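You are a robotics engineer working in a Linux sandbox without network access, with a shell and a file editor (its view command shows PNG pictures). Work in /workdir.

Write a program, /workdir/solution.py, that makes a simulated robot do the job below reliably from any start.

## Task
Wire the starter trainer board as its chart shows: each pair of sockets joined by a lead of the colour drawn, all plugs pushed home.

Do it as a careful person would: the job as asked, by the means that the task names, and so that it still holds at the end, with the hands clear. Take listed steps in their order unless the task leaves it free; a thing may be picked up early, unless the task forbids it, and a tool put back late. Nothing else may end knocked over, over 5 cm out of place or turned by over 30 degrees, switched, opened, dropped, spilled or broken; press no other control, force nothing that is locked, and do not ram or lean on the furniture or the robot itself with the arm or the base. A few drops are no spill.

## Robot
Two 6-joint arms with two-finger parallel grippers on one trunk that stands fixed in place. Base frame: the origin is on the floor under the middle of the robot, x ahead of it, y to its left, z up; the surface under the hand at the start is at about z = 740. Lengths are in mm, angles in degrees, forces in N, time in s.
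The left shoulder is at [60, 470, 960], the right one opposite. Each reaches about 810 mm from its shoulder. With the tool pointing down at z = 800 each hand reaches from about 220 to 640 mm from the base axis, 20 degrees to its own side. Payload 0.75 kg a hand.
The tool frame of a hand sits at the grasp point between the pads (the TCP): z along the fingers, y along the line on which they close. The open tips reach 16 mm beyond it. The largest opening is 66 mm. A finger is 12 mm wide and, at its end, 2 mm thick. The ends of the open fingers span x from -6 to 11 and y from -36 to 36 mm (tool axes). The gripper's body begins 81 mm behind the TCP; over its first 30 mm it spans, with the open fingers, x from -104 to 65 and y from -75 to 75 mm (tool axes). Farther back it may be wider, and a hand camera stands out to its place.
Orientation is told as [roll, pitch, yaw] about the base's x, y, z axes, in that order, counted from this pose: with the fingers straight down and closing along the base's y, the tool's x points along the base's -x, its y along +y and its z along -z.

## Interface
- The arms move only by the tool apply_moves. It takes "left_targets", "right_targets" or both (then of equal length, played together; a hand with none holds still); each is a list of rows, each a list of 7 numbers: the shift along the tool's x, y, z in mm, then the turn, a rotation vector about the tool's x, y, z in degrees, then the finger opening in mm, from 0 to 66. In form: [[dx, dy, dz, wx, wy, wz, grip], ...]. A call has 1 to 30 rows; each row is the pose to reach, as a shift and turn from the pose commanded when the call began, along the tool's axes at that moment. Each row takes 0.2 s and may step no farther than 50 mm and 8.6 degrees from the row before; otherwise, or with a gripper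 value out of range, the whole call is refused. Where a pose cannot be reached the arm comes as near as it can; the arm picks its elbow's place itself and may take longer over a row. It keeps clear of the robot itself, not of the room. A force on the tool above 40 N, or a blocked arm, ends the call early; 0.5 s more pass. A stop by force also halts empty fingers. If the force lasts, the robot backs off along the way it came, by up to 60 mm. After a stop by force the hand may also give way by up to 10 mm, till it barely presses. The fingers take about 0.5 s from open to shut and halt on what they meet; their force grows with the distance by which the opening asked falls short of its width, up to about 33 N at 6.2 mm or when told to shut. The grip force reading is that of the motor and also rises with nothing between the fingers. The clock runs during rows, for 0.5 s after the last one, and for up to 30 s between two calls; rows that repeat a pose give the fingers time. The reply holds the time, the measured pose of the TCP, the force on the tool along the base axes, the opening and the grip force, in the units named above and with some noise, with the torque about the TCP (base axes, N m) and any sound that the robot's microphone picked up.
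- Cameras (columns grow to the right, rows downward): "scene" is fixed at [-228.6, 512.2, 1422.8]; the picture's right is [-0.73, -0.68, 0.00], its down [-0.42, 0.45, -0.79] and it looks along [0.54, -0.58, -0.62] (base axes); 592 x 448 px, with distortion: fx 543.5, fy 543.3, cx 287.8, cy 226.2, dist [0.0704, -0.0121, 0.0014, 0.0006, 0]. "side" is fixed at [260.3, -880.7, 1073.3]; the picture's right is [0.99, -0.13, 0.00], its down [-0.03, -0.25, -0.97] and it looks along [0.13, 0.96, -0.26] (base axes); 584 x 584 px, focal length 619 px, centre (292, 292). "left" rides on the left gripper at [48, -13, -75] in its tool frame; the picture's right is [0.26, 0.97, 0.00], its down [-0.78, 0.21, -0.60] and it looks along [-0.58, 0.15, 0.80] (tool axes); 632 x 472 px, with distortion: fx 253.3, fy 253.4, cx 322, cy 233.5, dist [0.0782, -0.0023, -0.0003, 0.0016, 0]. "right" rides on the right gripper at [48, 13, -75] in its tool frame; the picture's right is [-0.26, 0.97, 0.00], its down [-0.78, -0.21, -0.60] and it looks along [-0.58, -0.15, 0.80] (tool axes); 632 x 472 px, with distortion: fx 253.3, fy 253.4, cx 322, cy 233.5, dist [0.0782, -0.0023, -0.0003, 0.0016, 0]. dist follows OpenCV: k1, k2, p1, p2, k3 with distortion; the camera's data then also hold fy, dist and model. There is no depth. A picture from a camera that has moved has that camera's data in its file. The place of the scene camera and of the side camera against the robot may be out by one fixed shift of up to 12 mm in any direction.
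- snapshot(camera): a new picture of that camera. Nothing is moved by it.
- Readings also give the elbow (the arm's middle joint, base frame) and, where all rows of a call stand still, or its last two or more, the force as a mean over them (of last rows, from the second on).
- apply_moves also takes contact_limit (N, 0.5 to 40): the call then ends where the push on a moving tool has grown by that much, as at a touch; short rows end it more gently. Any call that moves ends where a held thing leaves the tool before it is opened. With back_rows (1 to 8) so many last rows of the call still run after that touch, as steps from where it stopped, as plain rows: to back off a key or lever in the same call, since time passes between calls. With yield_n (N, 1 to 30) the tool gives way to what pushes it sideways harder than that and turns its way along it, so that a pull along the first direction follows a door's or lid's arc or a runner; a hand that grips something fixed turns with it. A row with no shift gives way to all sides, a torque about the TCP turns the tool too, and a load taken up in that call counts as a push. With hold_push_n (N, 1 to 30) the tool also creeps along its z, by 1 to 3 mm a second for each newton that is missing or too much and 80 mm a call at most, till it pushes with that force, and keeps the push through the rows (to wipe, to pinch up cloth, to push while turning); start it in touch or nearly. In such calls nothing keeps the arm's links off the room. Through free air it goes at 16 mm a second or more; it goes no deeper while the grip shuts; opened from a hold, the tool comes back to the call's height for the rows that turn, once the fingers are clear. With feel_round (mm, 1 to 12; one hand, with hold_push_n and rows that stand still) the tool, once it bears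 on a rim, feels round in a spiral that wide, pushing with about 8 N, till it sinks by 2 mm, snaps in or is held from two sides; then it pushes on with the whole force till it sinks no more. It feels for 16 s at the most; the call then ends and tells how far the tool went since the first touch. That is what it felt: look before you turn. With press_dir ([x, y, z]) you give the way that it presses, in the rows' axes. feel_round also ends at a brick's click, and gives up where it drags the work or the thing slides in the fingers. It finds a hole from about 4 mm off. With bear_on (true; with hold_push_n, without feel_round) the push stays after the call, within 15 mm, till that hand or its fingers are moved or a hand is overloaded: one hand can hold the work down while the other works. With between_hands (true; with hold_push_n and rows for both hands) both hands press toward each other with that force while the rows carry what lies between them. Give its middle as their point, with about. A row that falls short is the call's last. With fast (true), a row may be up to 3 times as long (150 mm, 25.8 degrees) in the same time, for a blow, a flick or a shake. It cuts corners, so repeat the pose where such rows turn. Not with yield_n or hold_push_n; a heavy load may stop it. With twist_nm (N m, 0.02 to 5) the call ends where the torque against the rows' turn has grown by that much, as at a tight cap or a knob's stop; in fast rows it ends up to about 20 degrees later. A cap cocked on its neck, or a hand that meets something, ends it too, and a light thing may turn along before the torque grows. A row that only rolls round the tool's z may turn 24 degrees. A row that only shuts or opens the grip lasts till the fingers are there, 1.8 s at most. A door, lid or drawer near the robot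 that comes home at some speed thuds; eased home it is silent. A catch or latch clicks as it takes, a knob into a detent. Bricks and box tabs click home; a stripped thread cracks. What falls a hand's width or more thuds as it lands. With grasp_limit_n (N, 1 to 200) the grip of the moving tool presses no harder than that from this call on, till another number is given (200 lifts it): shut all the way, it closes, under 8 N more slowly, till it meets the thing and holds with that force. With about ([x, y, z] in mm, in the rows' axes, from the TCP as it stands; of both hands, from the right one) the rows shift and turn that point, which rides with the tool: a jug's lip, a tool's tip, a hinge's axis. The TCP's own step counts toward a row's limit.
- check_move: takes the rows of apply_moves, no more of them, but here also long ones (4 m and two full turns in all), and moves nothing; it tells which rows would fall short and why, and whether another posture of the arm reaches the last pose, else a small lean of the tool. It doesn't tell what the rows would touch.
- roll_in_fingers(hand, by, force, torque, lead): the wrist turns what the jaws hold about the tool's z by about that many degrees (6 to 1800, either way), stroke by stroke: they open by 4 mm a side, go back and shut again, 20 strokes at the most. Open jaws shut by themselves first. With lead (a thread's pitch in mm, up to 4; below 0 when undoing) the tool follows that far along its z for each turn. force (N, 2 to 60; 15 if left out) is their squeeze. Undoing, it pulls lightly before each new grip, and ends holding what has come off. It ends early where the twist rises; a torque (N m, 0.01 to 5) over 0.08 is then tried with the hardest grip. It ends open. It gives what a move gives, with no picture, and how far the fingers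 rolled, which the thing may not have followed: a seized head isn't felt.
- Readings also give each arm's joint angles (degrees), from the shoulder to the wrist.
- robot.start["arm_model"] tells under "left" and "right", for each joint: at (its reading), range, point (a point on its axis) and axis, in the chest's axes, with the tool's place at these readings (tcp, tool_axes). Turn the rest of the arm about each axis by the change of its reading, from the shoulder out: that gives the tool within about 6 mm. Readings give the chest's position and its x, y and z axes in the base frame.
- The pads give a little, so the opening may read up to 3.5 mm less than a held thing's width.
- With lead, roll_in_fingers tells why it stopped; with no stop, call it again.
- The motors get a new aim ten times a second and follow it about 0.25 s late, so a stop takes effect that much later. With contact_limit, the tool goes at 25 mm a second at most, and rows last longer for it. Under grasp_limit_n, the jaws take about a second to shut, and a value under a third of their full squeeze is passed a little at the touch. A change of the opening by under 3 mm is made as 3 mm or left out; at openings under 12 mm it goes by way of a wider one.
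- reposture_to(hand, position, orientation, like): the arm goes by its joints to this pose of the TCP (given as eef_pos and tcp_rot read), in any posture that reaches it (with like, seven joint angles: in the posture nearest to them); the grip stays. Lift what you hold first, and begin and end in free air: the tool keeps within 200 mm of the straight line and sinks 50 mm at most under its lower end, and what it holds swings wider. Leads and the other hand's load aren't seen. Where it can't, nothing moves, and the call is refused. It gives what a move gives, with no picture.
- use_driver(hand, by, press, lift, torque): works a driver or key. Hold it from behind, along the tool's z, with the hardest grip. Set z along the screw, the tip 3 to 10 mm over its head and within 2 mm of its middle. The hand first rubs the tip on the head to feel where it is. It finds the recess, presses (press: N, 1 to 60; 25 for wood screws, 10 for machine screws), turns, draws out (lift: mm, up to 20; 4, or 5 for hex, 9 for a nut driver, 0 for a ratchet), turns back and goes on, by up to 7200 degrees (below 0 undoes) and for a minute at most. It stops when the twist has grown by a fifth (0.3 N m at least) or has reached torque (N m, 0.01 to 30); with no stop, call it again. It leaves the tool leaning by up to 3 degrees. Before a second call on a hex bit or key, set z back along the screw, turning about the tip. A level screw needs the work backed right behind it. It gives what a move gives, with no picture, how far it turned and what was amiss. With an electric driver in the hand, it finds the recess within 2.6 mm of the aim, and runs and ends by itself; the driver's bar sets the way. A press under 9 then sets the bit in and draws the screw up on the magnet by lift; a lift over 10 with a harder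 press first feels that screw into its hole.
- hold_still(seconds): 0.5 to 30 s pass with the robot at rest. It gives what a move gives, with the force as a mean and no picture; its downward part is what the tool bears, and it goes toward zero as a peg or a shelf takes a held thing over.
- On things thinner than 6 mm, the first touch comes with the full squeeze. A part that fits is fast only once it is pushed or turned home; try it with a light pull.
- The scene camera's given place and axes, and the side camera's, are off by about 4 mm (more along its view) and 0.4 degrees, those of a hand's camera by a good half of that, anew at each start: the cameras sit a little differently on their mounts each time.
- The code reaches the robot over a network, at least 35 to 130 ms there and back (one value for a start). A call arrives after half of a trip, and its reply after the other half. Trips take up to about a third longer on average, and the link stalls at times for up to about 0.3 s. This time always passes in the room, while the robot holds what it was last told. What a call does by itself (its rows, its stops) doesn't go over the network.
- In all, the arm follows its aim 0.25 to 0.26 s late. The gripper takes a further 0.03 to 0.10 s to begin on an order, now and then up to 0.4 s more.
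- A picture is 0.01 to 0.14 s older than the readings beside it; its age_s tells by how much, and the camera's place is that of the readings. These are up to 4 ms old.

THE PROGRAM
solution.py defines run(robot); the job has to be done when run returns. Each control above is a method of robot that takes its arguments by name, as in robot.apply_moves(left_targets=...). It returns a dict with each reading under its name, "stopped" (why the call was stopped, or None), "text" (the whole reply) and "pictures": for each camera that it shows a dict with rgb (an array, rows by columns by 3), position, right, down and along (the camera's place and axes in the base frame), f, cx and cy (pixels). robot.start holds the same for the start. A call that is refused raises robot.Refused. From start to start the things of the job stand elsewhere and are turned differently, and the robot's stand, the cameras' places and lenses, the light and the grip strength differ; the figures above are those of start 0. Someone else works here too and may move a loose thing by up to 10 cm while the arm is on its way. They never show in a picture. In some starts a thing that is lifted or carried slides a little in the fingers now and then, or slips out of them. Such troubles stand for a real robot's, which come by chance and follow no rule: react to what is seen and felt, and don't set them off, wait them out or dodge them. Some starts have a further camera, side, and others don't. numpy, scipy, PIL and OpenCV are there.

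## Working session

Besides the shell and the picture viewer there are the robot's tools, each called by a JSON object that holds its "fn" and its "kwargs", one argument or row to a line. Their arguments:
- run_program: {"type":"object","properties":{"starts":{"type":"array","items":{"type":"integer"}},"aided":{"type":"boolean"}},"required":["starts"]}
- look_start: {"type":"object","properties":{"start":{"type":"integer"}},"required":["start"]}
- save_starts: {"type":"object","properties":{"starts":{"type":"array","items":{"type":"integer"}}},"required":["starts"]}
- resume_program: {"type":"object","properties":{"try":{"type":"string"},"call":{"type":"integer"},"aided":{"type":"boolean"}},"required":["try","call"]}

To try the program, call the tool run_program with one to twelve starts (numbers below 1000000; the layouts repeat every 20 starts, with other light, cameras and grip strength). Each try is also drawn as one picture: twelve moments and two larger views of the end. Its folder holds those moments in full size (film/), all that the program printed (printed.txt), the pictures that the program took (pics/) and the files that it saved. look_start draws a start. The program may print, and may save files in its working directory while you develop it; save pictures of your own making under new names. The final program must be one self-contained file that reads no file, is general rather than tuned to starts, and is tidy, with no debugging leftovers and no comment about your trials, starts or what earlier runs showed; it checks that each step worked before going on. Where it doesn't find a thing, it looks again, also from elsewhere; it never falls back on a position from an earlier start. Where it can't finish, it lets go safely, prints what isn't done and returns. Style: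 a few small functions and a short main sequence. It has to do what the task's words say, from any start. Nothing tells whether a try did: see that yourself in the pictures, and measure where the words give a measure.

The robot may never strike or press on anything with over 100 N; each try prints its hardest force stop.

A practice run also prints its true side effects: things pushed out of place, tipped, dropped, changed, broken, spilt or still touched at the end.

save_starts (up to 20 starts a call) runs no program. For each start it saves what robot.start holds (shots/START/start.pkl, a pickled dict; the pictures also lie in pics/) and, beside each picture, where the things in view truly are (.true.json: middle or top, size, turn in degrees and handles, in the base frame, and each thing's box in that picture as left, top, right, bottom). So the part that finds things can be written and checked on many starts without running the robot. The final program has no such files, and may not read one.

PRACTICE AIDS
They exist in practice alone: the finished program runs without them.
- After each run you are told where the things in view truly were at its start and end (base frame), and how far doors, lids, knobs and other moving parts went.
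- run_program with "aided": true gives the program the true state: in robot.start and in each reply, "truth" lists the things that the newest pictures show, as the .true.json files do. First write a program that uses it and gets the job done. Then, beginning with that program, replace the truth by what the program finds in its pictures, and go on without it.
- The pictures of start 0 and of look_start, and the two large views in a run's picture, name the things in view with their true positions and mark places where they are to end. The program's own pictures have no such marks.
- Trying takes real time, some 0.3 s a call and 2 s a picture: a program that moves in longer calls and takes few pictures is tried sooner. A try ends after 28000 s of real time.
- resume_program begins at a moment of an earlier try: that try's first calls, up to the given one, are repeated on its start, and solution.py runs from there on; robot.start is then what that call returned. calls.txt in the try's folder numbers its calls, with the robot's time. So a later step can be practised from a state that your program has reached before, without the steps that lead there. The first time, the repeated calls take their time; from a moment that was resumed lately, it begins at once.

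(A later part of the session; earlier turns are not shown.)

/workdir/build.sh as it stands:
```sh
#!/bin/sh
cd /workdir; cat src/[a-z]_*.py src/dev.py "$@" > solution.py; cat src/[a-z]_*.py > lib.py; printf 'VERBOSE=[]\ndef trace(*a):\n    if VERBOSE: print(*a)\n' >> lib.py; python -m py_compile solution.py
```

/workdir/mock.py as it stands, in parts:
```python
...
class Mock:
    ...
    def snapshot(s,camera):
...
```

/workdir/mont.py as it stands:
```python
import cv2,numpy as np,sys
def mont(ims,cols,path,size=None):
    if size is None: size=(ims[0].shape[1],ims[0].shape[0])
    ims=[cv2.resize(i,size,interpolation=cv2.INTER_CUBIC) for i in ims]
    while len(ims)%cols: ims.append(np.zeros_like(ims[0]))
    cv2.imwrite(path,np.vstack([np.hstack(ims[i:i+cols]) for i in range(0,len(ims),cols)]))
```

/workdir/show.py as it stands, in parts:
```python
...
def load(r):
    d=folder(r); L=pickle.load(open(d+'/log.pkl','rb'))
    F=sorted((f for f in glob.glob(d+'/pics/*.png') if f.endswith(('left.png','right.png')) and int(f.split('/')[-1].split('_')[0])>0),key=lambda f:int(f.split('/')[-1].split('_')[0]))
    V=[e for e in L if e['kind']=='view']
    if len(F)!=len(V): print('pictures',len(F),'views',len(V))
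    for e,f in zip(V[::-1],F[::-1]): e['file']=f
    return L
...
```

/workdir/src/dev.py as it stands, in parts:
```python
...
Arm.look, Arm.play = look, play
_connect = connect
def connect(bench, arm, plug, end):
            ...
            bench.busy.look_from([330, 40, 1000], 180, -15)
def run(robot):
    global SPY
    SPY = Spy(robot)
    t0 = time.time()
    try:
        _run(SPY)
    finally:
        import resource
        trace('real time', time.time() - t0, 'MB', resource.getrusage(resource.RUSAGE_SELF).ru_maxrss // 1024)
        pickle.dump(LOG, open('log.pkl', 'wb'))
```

{"fn": "run_program", "kwargs": {
  "starts": [700,701,702,703,704,705,706,707,708,709]
}}

```text
start 700: the program ran to its end; ended at 1002 s after 723 calls; force stops 0; side effects: none; picture: runs/049_start700/film.png
truly, at the start (base frame, mm): red patch lead middle [237.0, 323.0, 750.0]; red banana plug middle [219.0, 220.0, 769.0], turned 180.0 degrees; red banana plug middle [255.0, 220.0, 769.0], turned 180.0 degrees; red patch lead middle [309.0, 323.0, 750.0]; red banana plug middle [291.0, 220.0, 769.0], turned 180.0 degrees; red banana plug middle [327.0, 220.0, 769.0], turned 180.0 degrees; blue patch lead middle [381.0, 323.0, 750.0]; blue banana plug middle [363.0, 220.0, 769.0], turned 180.0 degrees; blue banana plug middle [399.0, 220.0, 769.0], turned 180.0 degrees; green patch lead middle [453.0, 323.0, 750.0]; green banana plug middle [435.0, 220.0, 769.0], turned 180.0 degrees; green banana plug middle [471.0, 220.0, 769.0], turned 180.0 degrees; yellow patch lead middle [237.0, -323.0, 750.0]; yellow banana plug middle [219.0, -220.0, 769.0], turned 0.0 degrees; yellow banana plug middle [255.0, -220.0, 769.0], turned 0.0 degrees; yellow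 patch lead middle [309.0, -323.0, 750.0]
truly, at the end (base frame, mm): red patch lead middle [286.0, 113.0, 765.0]; red banana plug middle [374.0, 18.0, 785.0], turned -99.0 degrees; red banana plug middle [374.0, 148.0, 785.0], turned -140.0 degrees; red patch lead middle [287.0, 28.0, 775.0]; red banana plug middle [374.0, -38.0, 785.0], turned -75.0 degrees; red banana plug middle [374.0, 120.0, 785.0], turned -33.0 degrees; blue patch lead middle [359.0, 183.0, 784.0]; blue banana plug middle [270.0, 125.0, 785.0], turned 159.0 degrees; blue banana plug middle [374.0, 92.0, 785.0], turned -152.0 degrees; green patch lead middle [369.0, 130.0, 782.0]; green banana plug middle [270.0, 95.0, 785.0], turned 122.0 degrees; green banana plug middle [374.0, -10.0, 785.0], turned 151.0 degrees; yellow patch lead middle [268.0, -125.0, 765.0]; yellow banana plug middle [270.0, -15.0, 785.0], turned -26.0 degrees; yellow banana plug middle [374.0, -66.0, 785.0], turned -48.0 degrees; yellow patch lead middle [299.0, -208.0, 770.0]

start 701: the program ran to its end; ended at 971 s after 712 calls; force stops 0; side effects: none; picture: runs/049_start701/film.png
truly, at the start (base frame, mm): red patch lead middle [237.0, 323.0, 750.0]; red banana plug middle [219.0, 220.0, 769.0], turned 180.0 degrees; red banana plug middle [255.0, 220.0, 769.0], turned 180.0 degrees; red patch lead middle [309.0, 323.0, 750.0]; red banana plug middle [291.0, 220.0, 769.0], turned 180.0 degrees; red banana plug middle [327.0, 220.0, 769.0], turned 180.0 degrees; blue patch lead middle [381.0, 323.0, 750.0]; blue banana plug middle [363.0, 220.0, 769.0], turned 180.0 degrees; blue banana plug middle [399.0, 220.0, 769.0], turned 180.0 degrees; green patch lead middle [453.0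, 323.0, 750.0]; green banana plug middle [435.0, 220.0, 769.0], turned 180.0 degrees; green banana plug middle [471.0, 220.0, 769.0], turned 180.0 degrees; yellow patch lead middle [237.0, -323.0, 750.0]; yellow banana plug middle [219.0, -220.0, 769.0], turned 0.0 degrees; yellow banana plug middle [255.0, -220.0, 769.0], turned 0.0 degrees; yellow patch lead middle [309.0, -323.0, 750.0]
truly, at the end (base frame, mm): red patch lead middle [285.0, 109.0, 766.0]; red banana plug middle [374.0, 18.0, 785.0], turned -86.0 degrees; red banana plug middle [374.0, 148.0, 785.0], turned -137.0 degrees; red patch lead middle [286.0, 29.0, 776.0]; red banana plug middle [374.0, -38.0, 785.0], turned -73.0 degrees; red banana plug middle [374.0, 120.0, 785.0], turned -33.0 degrees; blue patch lead middle [360.0, 178.0, 785.0]; blue banana plug middle [270.0, 125.0, 785.0], turned 159.0 degrees; blue banana plug middle [374.0, 92.0, 785.0], turned -152.0 degrees; green patch lead middle [371.0, 129.0, 784.0]; green banana plug middle [270.0, 95.0, 785.0], turned 121.0 degrees; green banana plug middle [374.0, -10.0, 785.0], turned 152.0 degrees; yellow patch lead middle [270.0, -126.0, 766.0]; yellow banana plug middle [270.0, -15.0, 785.0], turned -21.0 degrees; yellow banana plug middle [374.0, -66.0, 785.0], turned -46.0 degrees; yellow patch lead middle [299.0, -208.0, 770.0]

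start 702: the program ran to its end; ended at 1003 s after 709 calls; force stops 0; side effects: none; picture: runs/049_start702/film.png
truly, at the start (base frame, mm): red patch lead middle [237.0, 323.0, 750.0]; red banana plug middle [219.0, 220.0, 769.0], turned 180.0 degrees; red banana plug middle [255.0, 220.0, 769.0], turned 180.0 degrees; red patch lead middle [309.0, 323.0, 750.0]; red banana plug middle [291.0, 220.0, 769.0], turned 180.0 degrees; red banana plug middle [327.0, 220.0, 769.0], turned 180.0 degrees; blue patch lead middle [381.0, 323.0, 750.0]; blue banana plug middle [363.0, 220.0, 769.0], turned 180.0 degrees; blue banana plug middle [399.0, 220.0, 769.0], turned 180.0 degrees; green patch lead middle [453.0, 323.0, 750.0]; green banana plug middle [435.0, 220.0, 769.0], turned 180.0 degrees; green banana plug middle [471.0, 220.0, 769.0], turned 180.0 degrees; yellow patch lead middle [237.0, -323.0, 750.0]; yellow banana plug middle [219.0, -220.0, 769.0], turned 0.0 degrees; yellow banana plug middle [255.0, -220.0, 769.0], turned 0.0 degrees; yellow patch lead middle [309.0, -323.0, 750.0]
truly, at the end (base frame, mm): red patch lead middle [285.0, 112.0, 765.0]; red banana plug middle [374.0, 18.0, 785.0], turned -98.0 degrees; red banana plug middle [374.0, 148.0, 785.0], turned -137.0 degrees; red patch lead middle [283.0, 29.0, 775.0]; red banana plug middle [374.0, -38.0, 785.0], turned -73.0 degrees; red banana plug middle [374.0, 120.0, 785.0], turned -45.0 degrees; blue patch lead middle [358.0, 183.0, 784.0]; blue banana plug middle [270.0, 125.0, 785.0], turned 160.0 degrees; blue banana plug middle [374.0, 92.0, 785.0], turned -150.0 degrees; green patch lead middle [368.0, 129.0, 782.0]; green banana plug middle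 [270.0, 95.0, 785.0], turned 115.0 degrees; green banana plug middle [374.0, -10.0, 785.0], turned 150.0 degrees; yellow patch lead middle [268.0, -124.0, 765.0]; yellow banana plug middle [270.0, -15.0, 785.0], turned -27.0 degrees; yellow banana plug middle [374.0, -66.0, 785.0], turned -46.0 degrees; yellow patch lead middle [299.0, -208.0, 770.0]

start 703: the program ran to its end; ended at 998 s after 705 calls; force stops 0; side effects: none; picture: runs/049_start703/film.png
truly, at the start (base frame, mm): red patch lead middle [237.0, 323.0, 750.0]; red banana plug middle [219.0, 220.0, 769.0], turned -180.0 degrees; red banana plug middle [255.0, 220.0, 769.0], turned 180.0 degrees; red patch lead middle [309.0, 323.0, 750.0]; red banana plug middle [291.0, 220.0, 769.0], turned -180.0 degrees; red banana plug middle [327.0, 220.0, 769.0], turned 180.0 degrees; blue patch lead middle [381.0, 323.0, 750.0]; blue banana plug middle [363.0, 220.0, 769.0], turned -180.0 degrees; blue banana plug middle [399.0, 220.0, 769.0], turned 180.0 degrees; green patch lead middle [453.0, 323.0, 750.0]; green banana plug middle [435.0, 220.0, 769.0], turned -180.0 degrees; green banana plug middle [471.0, 220.0, 769.0], turned 180.0 degrees; yellow patch lead middle [237.0, -323.0, 750.0]; yellow banana plug middle [219.0, -220.0, 769.0], turned 0.0 degrees; yellow banana plug middle [255.0, -220.0, 769.0], turned 0.0 degrees; yellow patch lead middle [309.0, -323.0, 750.0]
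truly, at the end (base frame, mm): red patch lead middle [281.0, 109.0, 766.0]; red banana plug middle [374.0, 18.0, 785.0], turned -102.0 degrees; red banana plug middle [374.0, 148.0, 785.0], turned -125.0 degrees; red patch lead middle [287.0, 28.0, 775.0]; red banana plug middle [374.0, -38.0, 785.0], turned -72.0 degrees; red banana plug middle [374.0, 120.0, 785.0], turned -32.0 degrees; blue patch lead middle [358.0, 187.0, 783.0]; blue banana plug middle [270.0, 125.0, 785.0], turned 157.0 degrees; blue banana plug middle [374.0, 92.0, 785.0], turned -151.0 degrees; green patch lead middle [369.0, 130.0, 779.0]; green banana plug middle [270.0, 95.0, 785.0], turned 121.0 degrees; green banana plug middle [374.0, -10.0, 785.0], turned 152.0 degrees; yellow patch lead middle [271.0, -127.0, 766.0]; yellow banana plug middle [270.0, -15.0, 785.0], turned -18.0 degrees; yellow banana plug middle [374.0, -66.0, 785.0], turned -46.0 degrees; yellow patch lead middle [298.0, -208.0, 770.0]

start 704: the program ran to its end; ended at 1001 s after 742 calls; force stops 0; side effects: none; picture: runs/049_start704/film.png
truly, at the start (base frame, mm): red patch lead middle [237.0, 323.0, 750.0]; red banana plug middle [219.0, 220.0, 769.0], turned 180.0 degrees; red banana plug middle [255.0, 220.0, 769.0], turned 180.0 degrees; red patch lead middle [309.0, 323.0, 750.0]; red banana plug middle [291.0, 220.0, 769.0], turned 180.0 degrees; red banana plug middle [327.0, 220.0, 769.0], turned 180.0 degrees; blue patch lead middle [381.0, 323.0, 750.0]; blue banana plug middle [363.0, 220.0, 769.0], turned 180.0 degrees; blue banana plug middle [399.0, 220.0, 769.0], turned 180.0 degrees; green patch lead middle [453.0, 323.0, 750.0]; green banana plug middle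 [435.0, 220.0, 769.0], turned 180.0 degrees; green banana plug middle [471.0, 220.0, 769.0], turned 180.0 degrees; yellow patch lead middle [237.0, -323.0, 750.0]; yellow banana plug middle [219.0, -220.0, 769.0], turned 0.0 degrees; yellow banana plug middle [255.0, -220.0, 769.0], turned 0.0 degrees; yellow patch lead middle [309.0, -323.0, 750.0]
truly, at the end (base frame, mm): red patch lead middle [286.0, 113.0, 765.0]; red banana plug middle [374.0, 18.0, 785.0], turned -99.0 degrees; red banana plug middle [374.0, 148.0, 785.0], turned -140.0 degrees; red patch lead middle [287.0, 28.0, 775.0]; red banana plug middle [374.0, -38.0, 785.0], turned -74.0 degrees; red banana plug middle [374.0, 120.0, 785.0], turned -31.0 degrees; blue patch lead middle [360.0, 181.0, 782.0]; blue banana plug middle [270.0, 125.0, 785.0], turned 159.0 degrees; blue banana plug middle [374.0, 92.0, 785.0], turned -154.0 degrees; green patch lead middle [369.0, 129.0, 780.0]; green banana plug middle [270.0, 95.0, 785.0], turned 122.0 degrees; green banana plug middle [374.0, -10.0, 785.0], turned 151.0 degrees; yellow patch lead middle [268.0, -125.0, 765.0]; yellow banana plug middle [270.0, -15.0, 785.0], turned -26.0 degrees; yellow banana plug middle [374.0, -66.0, 785.0], turned -46.0 degrees; yellow patch lead middle [298.0, -209.0, 770.0]

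start 705: the program ran to its end; ended at 982 s after 726 calls; force stops 0; side effects: none; picture: runs/049_start705/film.png
truly, at the start (base frame, mm): red patch lead middle [237.0, 323.0, 750.0]; red banana plug middle [219.0, 220.0, 769.0], turned 180.0 degrees; red banana plug middle [255.0, 220.0, 769.0], turned 180.0 degrees; red patch lead middle [309.0, 323.0, 750.0]; red banana plug middle [291.0, 220.0, 769.0], turned 180.0 degrees; red banana plug middle [327.0, 220.0, 769.0], turned 180.0 degrees; blue patch lead middle [381.0, 323.0, 750.0]; blue banana plug middle [363.0, 220.0, 769.0], turned 180.0 degrees; blue banana plug middle [399.0, 220.0, 769.0], turned 180.0 degrees; green patch lead middle [453.0, 323.0, 750.0]; green banana plug middle [435.0, 220.0, 769.0], turned 180.0 degrees; green banana plug middle [471.0, 220.0, 769.0], turned 180.0 degrees; yellow patch lead middle [237.0, -323.0, 750.0]; yellow banana plug middle [219.0, -220.0, 769.0], turned 0.0 degrees; yellow banana plug middle [255.0, -220.0, 769.0], turned 0.0 degrees; yellow patch lead middle [309.0, -323.0, 750.0]
truly, at the end (base frame, mm): red patch lead middle [284.0, 108.0, 766.0]; red banana plug middle [374.0, 18.0, 785.0], turned -93.0 degrees; red banana plug middle [374.0, 148.0, 785.0], turned -133.0 degrees; red patch lead middle [288.0, 28.0, 775.0]; red banana plug middle [374.0, -38.0, 785.0], turned -72.0 degrees; red banana plug middle [374.0, 120.0, 785.0], turned -31.0 degrees; blue patch lead middle [358.0, 182.0, 783.0]; blue banana plug middle [270.0, 125.0, 785.0], turned 159.0 degrees; blue banana plug middle [374.0, 92.0, 785.0], turned -152.0 degrees; green patch lead middle [372.0, 128.0, 780.0]; green banana plug middle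 [270.0, 95.0, 785.0], turned 122.0 degrees; green banana plug middle [374.0, -10.0, 785.0], turned 149.0 degrees; yellow patch lead middle [271.0, -128.0, 766.0]; yellow banana plug middle [270.0, -15.0, 785.0], turned -18.0 degrees; yellow banana plug middle [374.0, -66.0, 785.0], turned -46.0 degrees; yellow patch lead middle [298.0, -208.0, 770.0]

start 706: the program ran to its end; ended at 1070 s after 767 calls; force stops 0; side effects: none; picture: runs/049_start706/film.png
truly, at the start (base frame, mm): red patch lead middle [237.0, 323.0, 750.0]; red banana plug middle [219.0, 220.0, 769.0], turned -180.0 degrees; red banana plug middle [255.0, 220.0, 769.0], turned 180.0 degrees; red patch lead middle [309.0, 323.0, 750.0]; red banana plug middle [291.0, 220.0, 769.0], turned -180.0 degrees; red banana plug middle [327.0, 220.0, 769.0], turned 180.0 degrees; blue patch lead middle [381.0, 323.0, 750.0]; blue banana plug middle [363.0, 220.0, 769.0], turned -180.0 degrees; blue banana plug middle [399.0, 220.0, 769.0], turned 180.0 degrees; green patch lead middle [453.0, 323.0, 750.0]; green banana plug middle [435.0, 220.0, 769.0], turned -180.0 degrees; green banana plug middle [471.0, 220.0, 769.0], turned 180.0 degrees; yellow patch lead middle [237.0, -323.0, 750.0]; yellow banana plug middle [219.0, -220.0, 769.0], turned 0.0 degrees; yellow banana plug middle [255.0, -220.0, 769.0], turned 0.0 degrees; yellow patch lead middle [309.0, -323.0, 750.0]
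truly, at the end (base frame, mm): red patch lead middle [281.0, 108.0, 766.0]; red banana plug middle [374.0, 18.0, 785.0], turned -103.0 degrees; red banana plug middle [374.0, 148.0, 785.0], turned -124.0 degrees; red patch lead middle [288.0, 28.0, 775.0]; red banana plug middle [374.0, -38.0, 785.0], turned -74.0 degrees; red banana plug middle [374.0, 120.0, 785.0], turned -31.0 degrees; blue patch lead middle [361.0, 182.0, 779.0]; blue banana plug middle [270.0, 125.0, 785.0], turned 159.0 degrees; blue banana plug middle [374.0, 92.0, 785.0], turned -151.0 degrees; green patch lead middle [372.0, 128.0, 777.0]; green banana plug middle [270.0, 95.0, 785.0], turned 121.0 degrees; green banana plug middle [374.0, -10.0, 785.0], turned 151.0 degrees; yellow patch lead middle [270.0, -126.0, 765.0]; yellow banana plug middle [270.0, -15.0, 785.0], turned -24.0 degrees; yellow banana plug middle [374.0, -66.0, 785.0], turned -48.0 degrees; yellow patch lead middle [298.0, -208.0, 770.0]

start 707: the program ran to its end; ended at 1142 s after 830 calls; force stops 1, the hardest at 40 N; side effects: none; picture: runs/049_start707/film.png
truly, at the start (base frame, mm): red patch lead middle [237.0, 323.0, 750.0]; red banana plug middle [219.0, 220.0, 769.0], turned -180.0 degrees; red banana plug middle [255.0, 220.0, 769.0], turned 180.0 degrees; red patch lead middle [309.0, 323.0, 750.0]; red banana plug middle [291.0, 220.0, 769.0], turned -180.0 degrees; red banana plug middle [327.0, 220.0, 769.0], turned 180.0 degrees; blue patch lead middle [381.0, 323.0, 750.0]; blue banana plug middle [363.0, 220.0, 769.0], turned -180.0 degrees; blue banana plug middle [399.0, 220.0, 769.0], turned 180.0 degrees; green patch lead middle [453.0, 323.0, 750.0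]; green banana plug middle [435.0, 220.0, 769.0], turned -180.0 degrees; green banana plug middle [471.0, 220.0, 769.0], turned 180.0 degrees; yellow patch lead middle [237.0, -323.0, 750.0]; yellow banana plug middle [219.0, -220.0, 769.0], turned 0.0 degrees; yellow banana plug middle [255.0, -220.0, 769.0], turned 0.0 degrees; yellow patch lead middle [309.0, -323.0, 750.0]
truly, at the end (base frame, mm): red patch lead middle [286.0, 112.0, 765.0]; red banana plug middle [374.0, 18.0, 785.0], turned -97.0 degrees; red banana plug middle [374.0, 148.0, 785.0], turned -139.0 degrees; red patch lead middle [284.0, 29.0, 776.0]; red banana plug middle [374.0, -38.0, 785.0], turned -72.0 degrees; red banana plug middle [374.0, 120.0, 785.0], turned -42.0 degrees; blue patch lead middle [357.0, 184.0, 783.0]; blue banana plug middle [270.0, 125.0, 785.0], turned 160.0 degrees; blue banana plug middle [374.0, 92.0, 785.0], turned -151.0 degrees; green patch lead middle [371.0, 128.0, 780.0]; green banana plug middle [270.0, 95.0, 785.0], turned 113.0 degrees; green banana plug middle [374.0, -10.0, 785.0], turned 150.0 degrees; yellow patch lead middle [269.0, -125.0, 765.0]; yellow banana plug middle [270.0, -15.0, 785.0], turned -26.0 degrees; yellow banana plug middle [374.0, -66.0, 785.0], turned -46.0 degrees; yellow patch lead middle [298.0, -208.0, 770.0]
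Not done: the blue plug for socket A2; the pin does not go in.
Not done: no plug is seen in socket A2.

start 708: the program ran to its end; ended at 963 s after 726 calls; force stops 0; side effects: none; picture: runs/049_start708/film.png
truly, at the start (base frame, mm): red patch lead middle [237.0, 323.0, 750.0]; red banana plug middle [219.0, 220.0, 769.0], turned 180.0 degrees; red banana plug middle [255.0, 220.0, 769.0], turned 180.0 degrees; red patch lead middle [309.0, 323.0, 750.0]; red banana plug middle [291.0, 220.0, 769.0], turned 180.0 degrees; red banana plug middle [327.0, 220.0, 769.0], turned 180.0 degrees; blue patch lead middle [381.0, 323.0, 750.0]; blue banana plug middle [363.0, 220.0, 769.0], turned 180.0 degrees; blue banana plug middle [399.0, 220.0, 769.0], turned 180.0 degrees; green patch lead middle [453.0, 323.0, 750.0]; green banana plug middle [435.0, 220.0, 769.0], turned 180.0 degrees; green banana plug middle [471.0, 220.0, 769.0], turned 180.0 degrees; yellow patch lead middle [237.0, -323.0, 750.0]; yellow banana plug middle [219.0, -220.0, 769.0], turned 0.0 degrees; yellow banana plug middle [255.0, -220.0, 769.0], turned 0.0 degrees; yellow patch lead middle [309.0, -323.0, 750.0]
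truly, at the end (base frame, mm): red patch lead middle [287.0, 113.0, 765.0]; red banana plug middle [374.0, 18.0, 785.0], turned -97.0 degrees; red banana plug middle [374.0, 148.0, 785.0], turned -142.0 degrees; red patch lead middle [288.0, 28.0, 776.0]; red banana plug middle [374.0, -38.0, 785.0], turned -73.0 degrees; red banana plug middle [374.0, 120.0, 785.0], turned -29.0 degrees; blue patch lead middle [359.0, 180.0, 784.0]; blue banana plug middle [270.0, 125.0, 785.0], turned 159.0 degrees; blue banana plug middle [374.0, 92.0, 785.0], turned -153.0 degrees; green patch lead middle [373.0, 128.0, 782.0]; green banana plug middle [270.0, 95.0, 785.0], turned 121.0 degrees; green banana plug middle [374.0, -10.0, 785.0], turned 150.0 degrees; yellow patch lead middle [268.0, -124.0, 766.0]; yellow banana plug middle [270.0, -15.0, 785.0], turned -27.0 degrees; yellow banana plug middle [374.0, -66.0, 785.0], turned -47.0 degrees; yellow patch lead middle [299.0, -208.0, 770.0]

start 709: the program ran to its end; ended at 1016 s after 709 calls; force stops 0; side effects: none; picture: runs/049_start709/film.png
truly, at the start (base frame, mm): red patch lead middle [237.0, 323.0, 750.0]; red banana plug middle [219.0, 220.0, 769.0], turned 180.0 degrees; red banana plug middle [255.0, 220.0, 769.0], turned 180.0 degrees; red patch lead middle [309.0, 323.0, 750.0]; red banana plug middle [291.0, 220.0, 769.0], turned 180.0 degrees; red banana plug middle [327.0, 220.0, 769.0], turned 180.0 degrees; blue patch lead middle [381.0, 323.0, 750.0]; blue banana plug middle [363.0, 220.0, 769.0], turned 180.0 degrees; blue banana plug middle [399.0, 220.0, 769.0], turned 180.0 degrees; green patch lead middle [453.0, 323.0, 750.0]; green banana plug middle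 [435.0, 220.0, 769.0], turned 180.0 degrees; green banana plug middle [471.0, 220.0, 769.0], turned 180.0 degrees; yellow patch lead middle [237.0, -323.0, 750.0]; yellow banana plug middle [219.0, -220.0, 769.0], turned 0.0 degrees; yellow banana plug middle [255.0, -220.0, 769.0], turned 0.0 degrees; yellow patch lead middle [309.0, -323.0, 750.0]
truly, at the end (base frame, mm): red patch lead middle [286.0, 113.0, 765.0]; red banana plug middle [374.0, 18.0, 785.0], turned -101.0 degrees; red banana plug middle [374.0, 148.0, 785.0], turned -139.0 degrees; red patch lead middle [284.0, 29.0, 775.0]; red banana plug middle [374.0, -38.0, 785.0], turned -73.0 degrees; red banana plug middle [374.0, 120.0, 785.0], turned -40.0 degrees; blue patch lead middle [359.0, 183.0, 784.0]; blue banana plug middle [270.0, 125.0, 785.0], turned 158.0 degrees; blue banana plug middle [374.0, 92.0, 785.0], turned -153.0 degrees; green patch lead middle [369.0, 130.0, 782.0]; green banana plug middle [270.0, 95.0, 785.0], turned 122.0 degrees; green banana plug middle [374.0, -10.0, 785.0], turned 149.0 degrees; yellow patch lead middle [271.0, -127.0, 766.0]; yellow banana plug middle [270.0, -15.0, 785.0], turned -20.0 degrees; yellow banana plug middle [374.0, -66.0, 785.0], turned -46.0 degrees; yellow patch lead middle [297.0, -208.0, 770.0]
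```

```bash
cd /workdir; ls runs/049_start707; cat runs/049_start707/printed.txt; ls runs/049_start707/pics | wc -l; grep -v "apply_moves$\|snapshot$" runs/049_start707/calls.txt | head -40; python - <<'E'
import glob,json
for f in sorted(glob.glob('runs/049_start707/pics/*.json'),key=lambda f:int(f.split('/')[-1].split('_')[0])):
    j=json.load(open(f)); j=j.get('camera',j); n=int(f.split('/')[-1].split('_')[0])
    if 250<n<520: print(f.split('/')[-1][:-5],[round(x) for x in j['position']],end=' | ')
E
```

```text
calls.txt
film
film.png
pics
printed.txt
solution.py
Not done: the blue plug for socket A2; the pin does not go in.
Not done: no plug is seen in socket A2.
264
1 0.9 s reposture_to
2 1.7 s reposture_to
49 85.9 s check_move
50 86.1 s check_move
51 86.2 s check_move
52 86.4 s check_move
88 137.4 s check_move
126 192.5 s check_move
172 251.2 s check_move
215 308.6 s check_move
252 368.0 s check_move
260 379.1 s reposture_to
419 553.1 s check_move
457 603.4 s check_move
497 664.5 s check_move
498 664.7 s check_move
538 721.5 s check_move
573 772.4 s check_move
615 838.6 s check_move
650 885.5 s check_move
687 935.3 s check_move
724 985.7 s check_move
765 1041.0 s check_move
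251_right [399, -238, 882] | 255_right [395, -237, 870] | 260_right [363, 4, 910] | 275_left [337, 98, 921] | 288_right [416, -226, 968] | 291_right [457, -284, 884] | 301_right [468, -277, 881] | 306_right [466, -280, 878] | 312_right [466, -280, 878] | 322_right [465, -280, 878] | 330_right [466, -281, 878] | 344_right [466, -278, 878] | 353_right [467, -280, 878] | 359_right [466, -280, 880] | 364_right [466, -278, 880] | 369_right [466, -282, 879] | 377_right [467, -277, 882] | 386_right [467, -280, 878] | 391_right [467, -280, 879] | 396_right [466, -279, 879] | 408_right [466, -282, 879] | 413_right [468, -278, 879] | 427_right [469, -281, 878] | 435_right [466, -282, 878] | 440_right [466, -279, 877] | 446_right [468, -281, 878] | 463_right [341, -225, 966] | 466_right [302, -255, 883] | 470_right [304, -256, 876] | 475_right [195, -92, 902] | 488_right [225, -122, 924] | 503_right [378, -225, 967] | 506_right [358, -275, 882] | 510_right [357, -274, 876] | 514_right [322, -9, 902] | 
```

View /workdir/runs/049_start707/film.png

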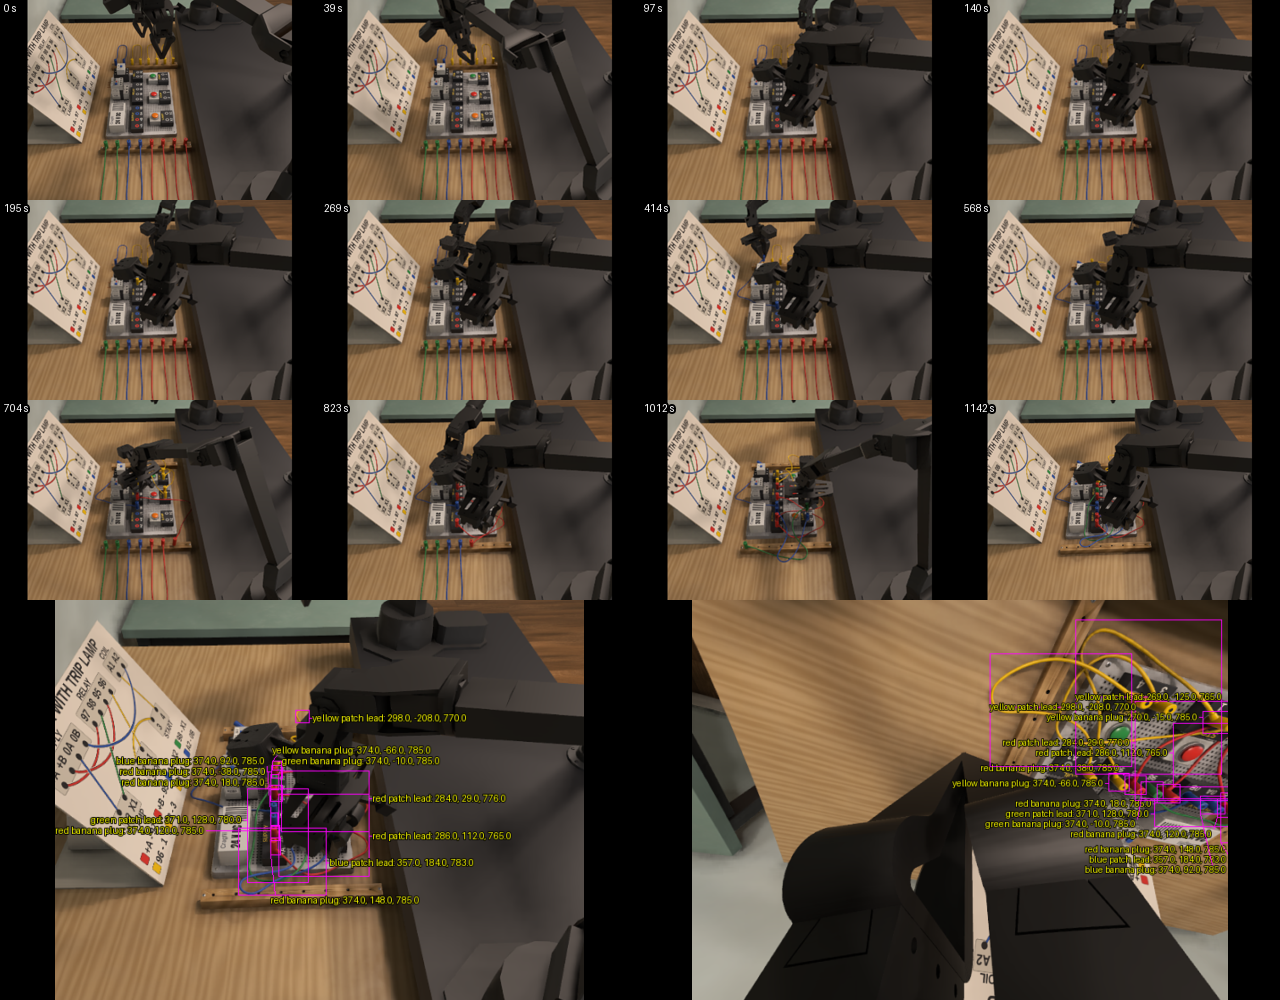

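```bash
cd /workdir && sed -n 250,268p runs/049_start707/calls.txt | tr '\n' ';'; mkdir -p keep && cp -r runs/049_start707 keep/ && python - <<'E'
import cv2,glob,numpy as np
from mont import mont
ims=[]
for n in (288,291,301,306,312,330,364,386,446):
    i=cv2.imread(f'runs/049_start707/pics/{n}_right.png')[60:300,170:450]; i=cv2.resize(i,None,fx=1.85,fy=1.85,interpolation=cv2.INTER_CUBIC); cv2.putText(i,str(n),(5,15),0,.5,(0,255,255),1); ims.append(i)
mont(ims,3,'v/a.png')
E
```

```text
250 367.6 s apply_moves;251 367.8 s snapshot;252 368.0 s check_move;253 371.5 s apply_moves;254 371.6 s snapshot;255 373.3 s apply_moves;256 374.4 s apply_moves;257 375.4 s apply_moves;258 376.7 s apply_moves;259 378.3 s apply_moves;260 379.1 s reposture_to;261 382.0 s apply_moves;262 383.8 s apply_moves;263 384.0 s snapshot;264 385.5 s apply_moves;265 386.8 s apply_moves;266 387.8 s apply_moves;267 389.2 s apply_moves;268 389.4 s snapshot;
```

View /workdir/v/a.png

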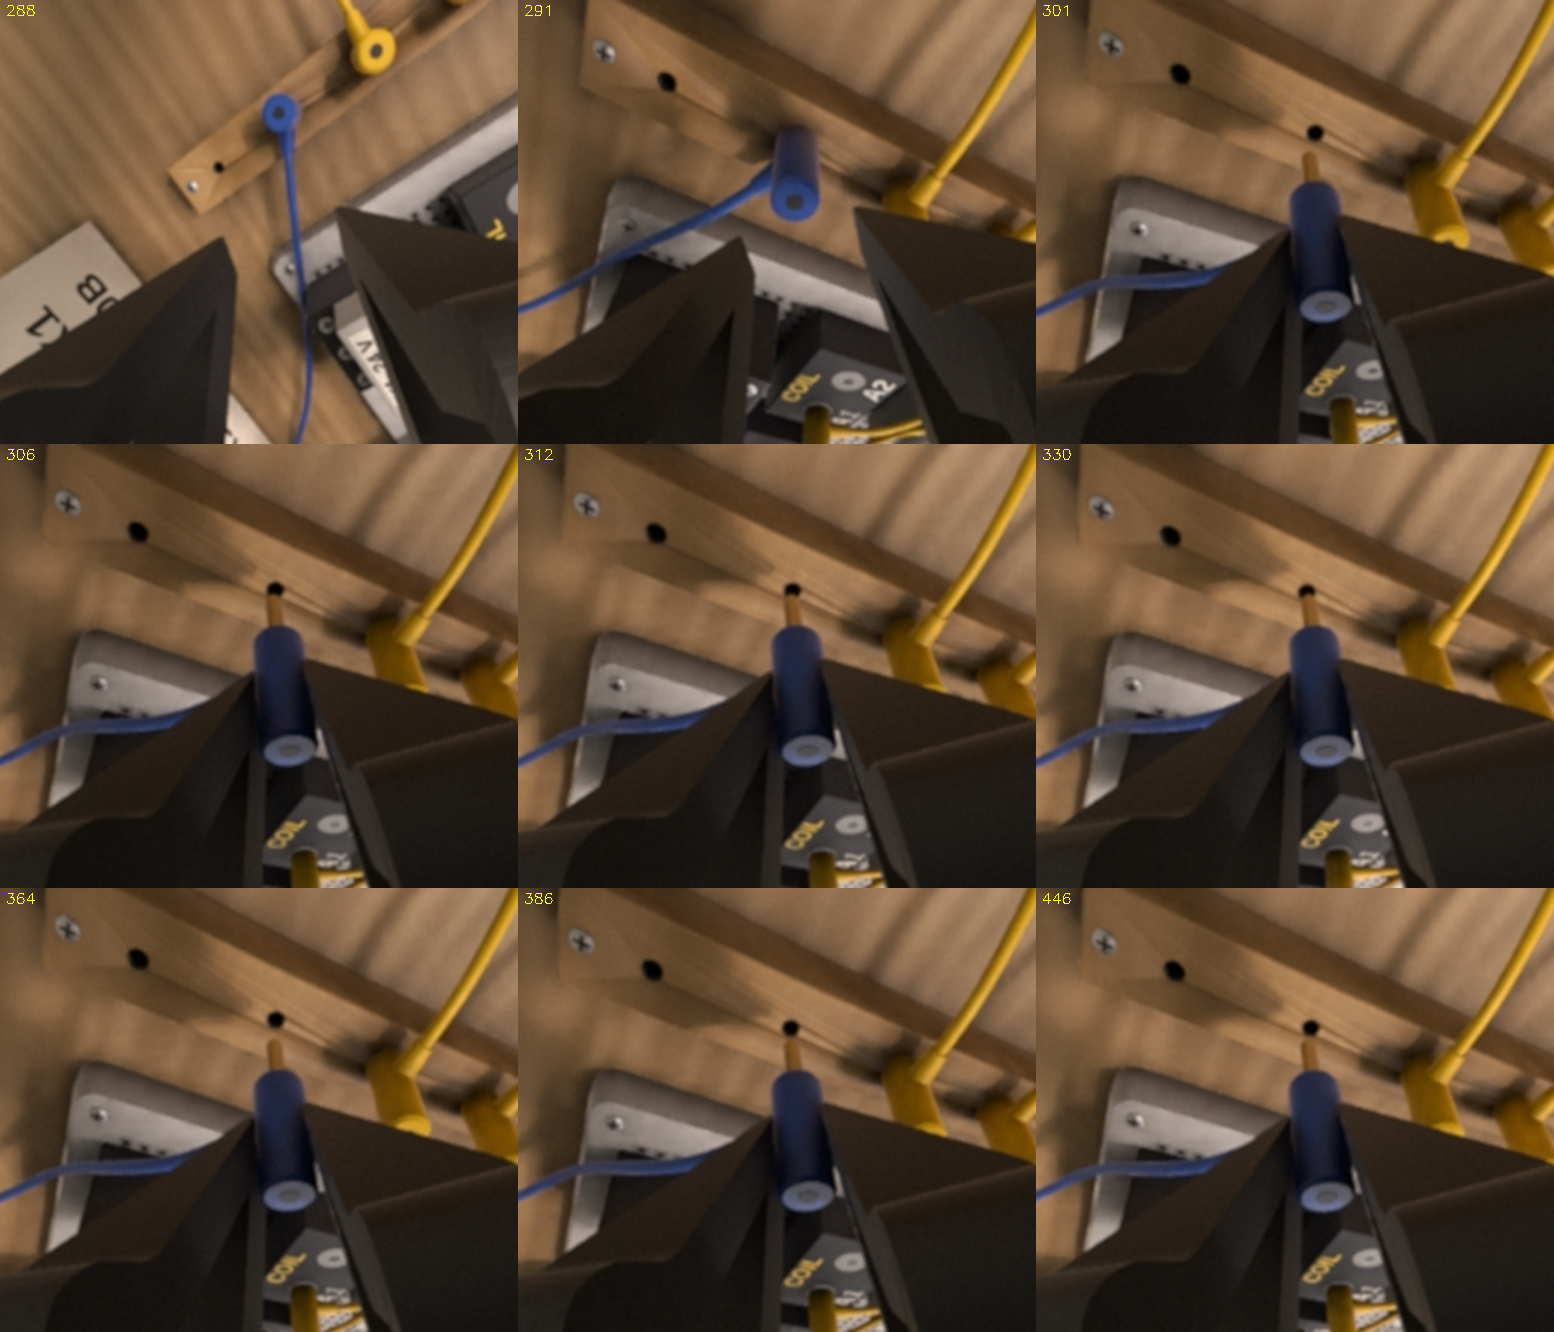

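```bash
cd /workdir && python - <<'E'
s=open('src/dev.py').read()
a=s.index('_connect = connect'); b=s.index('def run(robot):')
open('src/dev.py','w').write(s[:a]+s[b:])
open('src/x9.py','w').write('''
_plan = plan
def plan(pairs, leads):
    return _plan(pairs, leads)[:6]
''')
E
./build.sh src/x9.py
```

```text
(no output)
```

{"fn": "run_program", "kwargs": {
  "starts": [707]
}}

```text
start 707: the program ran to its end; ended at 470 s after 324 calls; force stops 0; side effects: none; picture: runs/050_start707/film.png
truly, at the start (base frame, mm): red patch lead middle [237.0, 323.0, 750.0]; red banana plug middle [219.0, 220.0, 769.0], turned -180.0 degrees; red banana plug middle [255.0, 220.0, 769.0], turned 180.0 degrees; red patch lead middle [309.0, 323.0, 750.0]; red banana plug middle [291.0, 220.0, 769.0], turned -180.0 degrees; red banana plug middle [327.0, 220.0, 769.0], turned 180.0 degrees; blue patch lead middle [381.0, 323.0, 750.0]; blue banana plug middle [363.0, 220.0, 769.0], turned -180.0 degrees; blue banana plug middle [399.0, 220.0, 769.0], turned 180.0 degrees; green patch lead middle [453.0, 323.0, 750.0]; green banana plug middle [435.0, 220.0, 769.0], turned -180.0 degrees; green banana plug middle [471.0, 220.0, 769.0], turned 180.0 degrees; yellow patch lead middle [237.0, -323.0, 750.0]; yellow banana plug middle [219.0, -220.0, 769.0], turned 0.0 degrees; yellow banana plug middle [255.0, -220.0, 769.0], turned 0.0 degrees; yellow patch lead middle [309.0, -323.0, 750.0]
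truly, at the end (base frame, mm): red patch lead middle [237.0, 323.0, 750.0]; red banana plug middle [219.0, 220.0, 769.0], turned -180.0 degrees; red banana plug middle [255.0, 220.0, 769.0], turned 180.0 degrees; red patch lead middle [309.0, 323.0, 750.0]; red banana plug middle [291.0, 220.0, 769.0], turned -180.0 degrees; red banana plug middle [327.0, 220.0, 769.0], turned 180.0 degrees; blue patch lead middle [381.0, 323.0, 750.0]; blue banana plug middle [363.0, 220.0, 769.0], turned -180.0 degrees; blue banana plug middle [399.0, 220.0, 769.0], turned 180.0 degrees; green patch lead middle [453.0, 323.0, 750.0]; green banana plug middle [435.0, 220.0, 769.0], turned -180.0 degrees; green banana plug middle [471.0, 220.0, 769.0], turned 180.0 degrees; yellow patch lead middle [271.0, -128.0, 770.0]; yellow banana plug middle [270.0, -15.0, 785.0], turned -18.0 degrees; yellow banana plug middle [374.0, -66.0, 785.0], turned -47.0 degrees; yellow patch lead middle [299.0, -207.0, 769.0]
```

```bash
cd /workdir && awk '/==== A2 /,/check/' runs/050_start707/trace.txt | cut -c1-190 | head -60
```

```text
[259 373s] ==== A2 right blue
[263 381s] locate [ 427.32 -228.91  791.94] [-0.06 -0.05  1.  ] foot [ 1.93 -1.76  0.04] boot -90 score 0.81
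[264 381s] offset 120
[266 385s] locate [ 428.01 -230.76  791.13] [ 0.06 -0.17  0.98] foot [-1.06 -0.08 -0.38] boot 66 score 0.42
[267 386s] settle 0 [ 0.85 -0.02 -0.18]
[268 388s] closed 10.6 [ 1.17  0.17 -0.1 ]
[270 390s] held 10.6 [-0.66  0.48  0.13] tip [11.49  0.31 44.5 ] [ 0.28  0.31 -0.05] score 0.49
[270 390s] lifted 22 [ 0.93 -2.41 20.36] [-1.0, 0.5, -7.8] [0.8  0.29 4.56]
[271 392s] pulled 0 [10.97 14.65 31.85] [-11.5, -5.1, 0.5]
[274 398s] held 10.6 [-0.52  0.53  0.26] tip [13.39  0.14 44.11] [ 1.9  -0.17 -0.39] score 0.49
[274 398s] ring [-1.08 -0.08  0.  ]
[275 400s] settle 0 [-0.12 -0.   -0.21]
[277 402s] hop 0 ring 0 pushed [-0.51 -0.51 -4.96]
[278 403s] push t12 [ -1.72  -1.15 -10.49] [4.4, 6.9, 13.3] 29.7 False
[279 406s] push t16 [ -1.53  -0.86 -13.57] [10.5, 13.1, 6.0] 29.8 False
[280 409s] push t18 [ -1.76  -1.15 -15.96] [12.8, 14.9, 4.8] 29.9 True
[280 409s] SNAP
[283 412s] rose 30.62741720940005 [1.5, 0.8, -7.3] [-0.21  0.22 30.63]
[286 416s] locate [ 366.56 -149.95  807.87] [-0.   -0.05  1.  ] foot [-1.45  0.41 -0.1 ] boot -90 score 0.41
[291 422s] settle 4 [-0.18  0.19 -3.17]
[293 424s] press 6 [-0.    0.08  0.48] [3.3, 1.9, 16.1] True
[294 425s] press 6 [0.12 0.08 0.43] [-2.3, -1.1, 13.8] True
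[295 426s] press 12 [0.34 0.08 0.34] [-2.9, -3.7, 16.7] True
[296 427s] press 16 [0.39 0.08 0.18] [2.9, 1.9, 24.2] True
[297 428s] press 20 [0.45 0.1  0.06] [4.0, 4.2, 30.4] True
[322 464s] check [np.float64(0.77), np.float64(0.53), np.float64(0.69), np.float64(0.58), np.float64(0.55), np.float64(0.63)]
```

```bash
cd /workdir && cat > solution.py <<'E'
def run(robot):
    s = robot.start
    print([l for l in s['text'].split('\n') if not l.startswith(('left', 'chest'))])
    robot.snapshot(camera='right')
E
```

```text
(no output)
```

{"fn": "resume_program", "kwargs": {
  "try": "049_start707",
  "call": 258
}}

```text
start 707: the program ran to its end; ended at 377 s after 1 calls; force stops 0; side effects: tr blue a is still touched; picture: runs/051_start707/film.png
truly, at the start (base frame, mm): red patch lead middle [237.0, 323.0, 750.0]; red banana plug middle [219.0, 220.0, 769.0], turned -180.0 degrees; red banana plug middle [255.0, 220.0, 769.0], turned 180.0 degrees; red patch lead middle [309.0, 323.0, 750.0]; red banana plug middle [291.0, 220.0, 769.0], turned -180.0 degrees; red banana plug middle [327.0, 220.0, 769.0], turned 180.0 degrees; blue patch lead middle [381.0, 323.0, 750.0]; blue banana plug middle [363.0, 220.0, 769.0], turned -180.0 degrees; blue banana plug middle [399.0, 220.0, 769.0], turned 180.0 degrees; green patch lead middle [453.0, 323.0, 750.0]; green banana plug middle [435.0, 220.0, 769.0], turned -180.0 degrees; green banana plug middle [471.0, 220.0, 769.0], turned 180.0 degrees; yellow patch lead middle [237.0, -323.0, 750.0]; yellow banana plug middle [219.0, -220.0, 769.0], turned 0.0 degrees; yellow banana plug middle [255.0, -220.0, 769.0], turned 0.0 degrees; yellow patch lead middle [309.0, -323.0, 750.0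]
truly, at the end (base frame, mm): red patch lead middle [237.0, 323.0, 750.0]; red banana plug middle [219.0, 220.0, 769.0], turned -180.0 degrees; red banana plug middle [255.0, 220.0, 769.0], turned 180.0 degrees; red patch lead middle [309.0, 323.0, 750.0]; red banana plug middle [291.0, 220.0, 769.0], turned -180.0 degrees; red banana plug middle [327.0, 220.0, 769.0], turned 180.0 degrees; blue patch lead middle [381.0, 323.0, 750.0]; blue banana plug middle [363.0, 220.0, 769.0], turned -180.0 degrees; blue banana plug middle [399.0, 220.0, 769.0], turned 180.0 degrees; green patch lead middle [453.0, 323.0, 750.0]; green banana plug middle [435.0, 220.0, 769.0], turned -180.0 degrees; green banana plug middle [471.0, 220.0, 769.0], turned 180.0 degrees; yellow patch lead middle [268.0, -125.0, 769.0]; yellow banana plug middle [270.0, -15.0, 785.0], turned -26.0 degrees; yellow banana plug middle [374.0, -66.0, 785.0], turned -46.0 degrees; yellow patch lead middle [299.0, -207.0, 769.0]
['time_s: 376.7', 'right_eef_pos: [437.7, -222.7, 794.5]', 'right_tcp_rot: [-14.9, -22.5, 133.8]', 'right_force: [-0.7, -1.3, 8.0]', 'right_mean force: [-0.66, -1.77, 7.06]', 'right_wrist_torque: [-0.2, 0.24, 0.07]', 'right_width: 11.0', 'right_gripper_force: 30.0', 'right_joint angles: [22.0, 31.9, 0.0, 102.7, 37.7, 45.7, -135.8]', 'right_elbow: [253.9, -392.1, 1183.2]', "right joints allow a turn about the tool's z of: [310.0, -40.0]"]
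```

{"fn": "resume_program", "kwargs": {
  "try": "049_start707",
  "call": 259
}}

```text
start 707: the program ran to its end; ended at 378 s after 1 calls; force stops 1, the hardest at 40 N; side effects: tr blue a is still touched; picture: runs/052_start707/film.png
truly, at the start (base frame, mm): red patch lead middle [237.0, 323.0, 750.0]; red banana plug middle [219.0, 220.0, 769.0], turned -180.0 degrees; red banana plug middle [255.0, 220.0, 769.0], turned 180.0 degrees; red patch lead middle [309.0, 323.0, 750.0]; red banana plug middle [291.0, 220.0, 769.0], turned -180.0 degrees; red banana plug middle [327.0, 220.0, 769.0], turned 180.0 degrees; blue patch lead middle [381.0, 323.0, 750.0]; blue banana plug middle [363.0, 220.0, 769.0], turned -180.0 degrees; blue banana plug middle [399.0, 220.0, 769.0], turned 180.0 degrees; green patch lead middle [453.0, 323.0, 750.0]; green banana plug middle [435.0, 220.0, 769.0], turned -180.0 degrees; green banana plug middle [471.0, 220.0, 769.0], turned 180.0 degrees; yellow patch lead middle [237.0, -323.0, 750.0]; yellow banana plug middle [219.0, -220.0, 769.0], turned 0.0 degrees; yellow banana plug middle [255.0, -220.0, 769.0], turned 0.0 degrees; yellow patch lead middle [309.0, -323.0, 750.0]
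truly, at the end (base frame, mm): red patch lead middle [237.0, 323.0, 750.0]; red banana plug middle [219.0, 220.0, 769.0], turned -180.0 degrees; red banana plug middle [255.0, 220.0, 769.0], turned 180.0 degrees; red patch lead middle [309.0, 323.0, 750.0]; red banana plug middle [291.0, 220.0, 769.0], turned -180.0 degrees; red banana plug middle [327.0, 220.0, 769.0], turned 180.0 degrees; blue patch lead middle [381.0, 323.0, 750.0]; blue banana plug middle [363.0, 220.0, 769.0], turned -180.0 degrees; blue banana plug middle [399.0, 220.0, 769.0], turned 180.0 degrees; green patch lead middle [453.0, 323.0, 750.0]; green banana plug middle [435.0, 220.0, 769.0], turned -180.0 degrees; green banana plug middle [471.0, 220.0, 769.0], turned 180.0 degrees; yellow patch lead middle [268.0, -125.0, 769.0]; yellow banana plug middle [270.0, -15.0, 785.0], turned -26.0 degrees; yellow banana plug middle [374.0, -66.0, 785.0], turned -46.0 degrees; yellow patch lead middle [299.0, -207.0, 769.0]
['time_s: 378.3', 'right_eef_pos: [436.3, -223.4, 795.1]', 'right_tcp_rot: [-13.9, -23.0, 132.2]', 'right_force: [2.2, 1.4, -4.5]', 'right_wrist_torque: [-0.02, 0.47, 0.06]', 'right_width: 10.6', 'right_gripper_force: 29.5', 'right_joint angles: [22.1, 31.7, 0.0, 102.8, 37.5, 46.0, -134.0]', 'right_elbow: [253.0, -391.8, 1184.0]', "right joints allow a turn about the tool's z of: [310.0, -40.0]", 'stops so far: 1, the hardest at 40 N', 'stopped in row 5 (right hand): the force on the tool passed its limit at 40 N (the readings are from after the stop); the commanded pose is now the measured one']
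```

{"fn": "save_starts", "kwargs": {
  "starts": [707]
}}

```text
shots/707: start.pkl, pics/000_scene.true.json, pics/000_right.true.json, pics/000_left.true.json, pics/000_side.true.json
```

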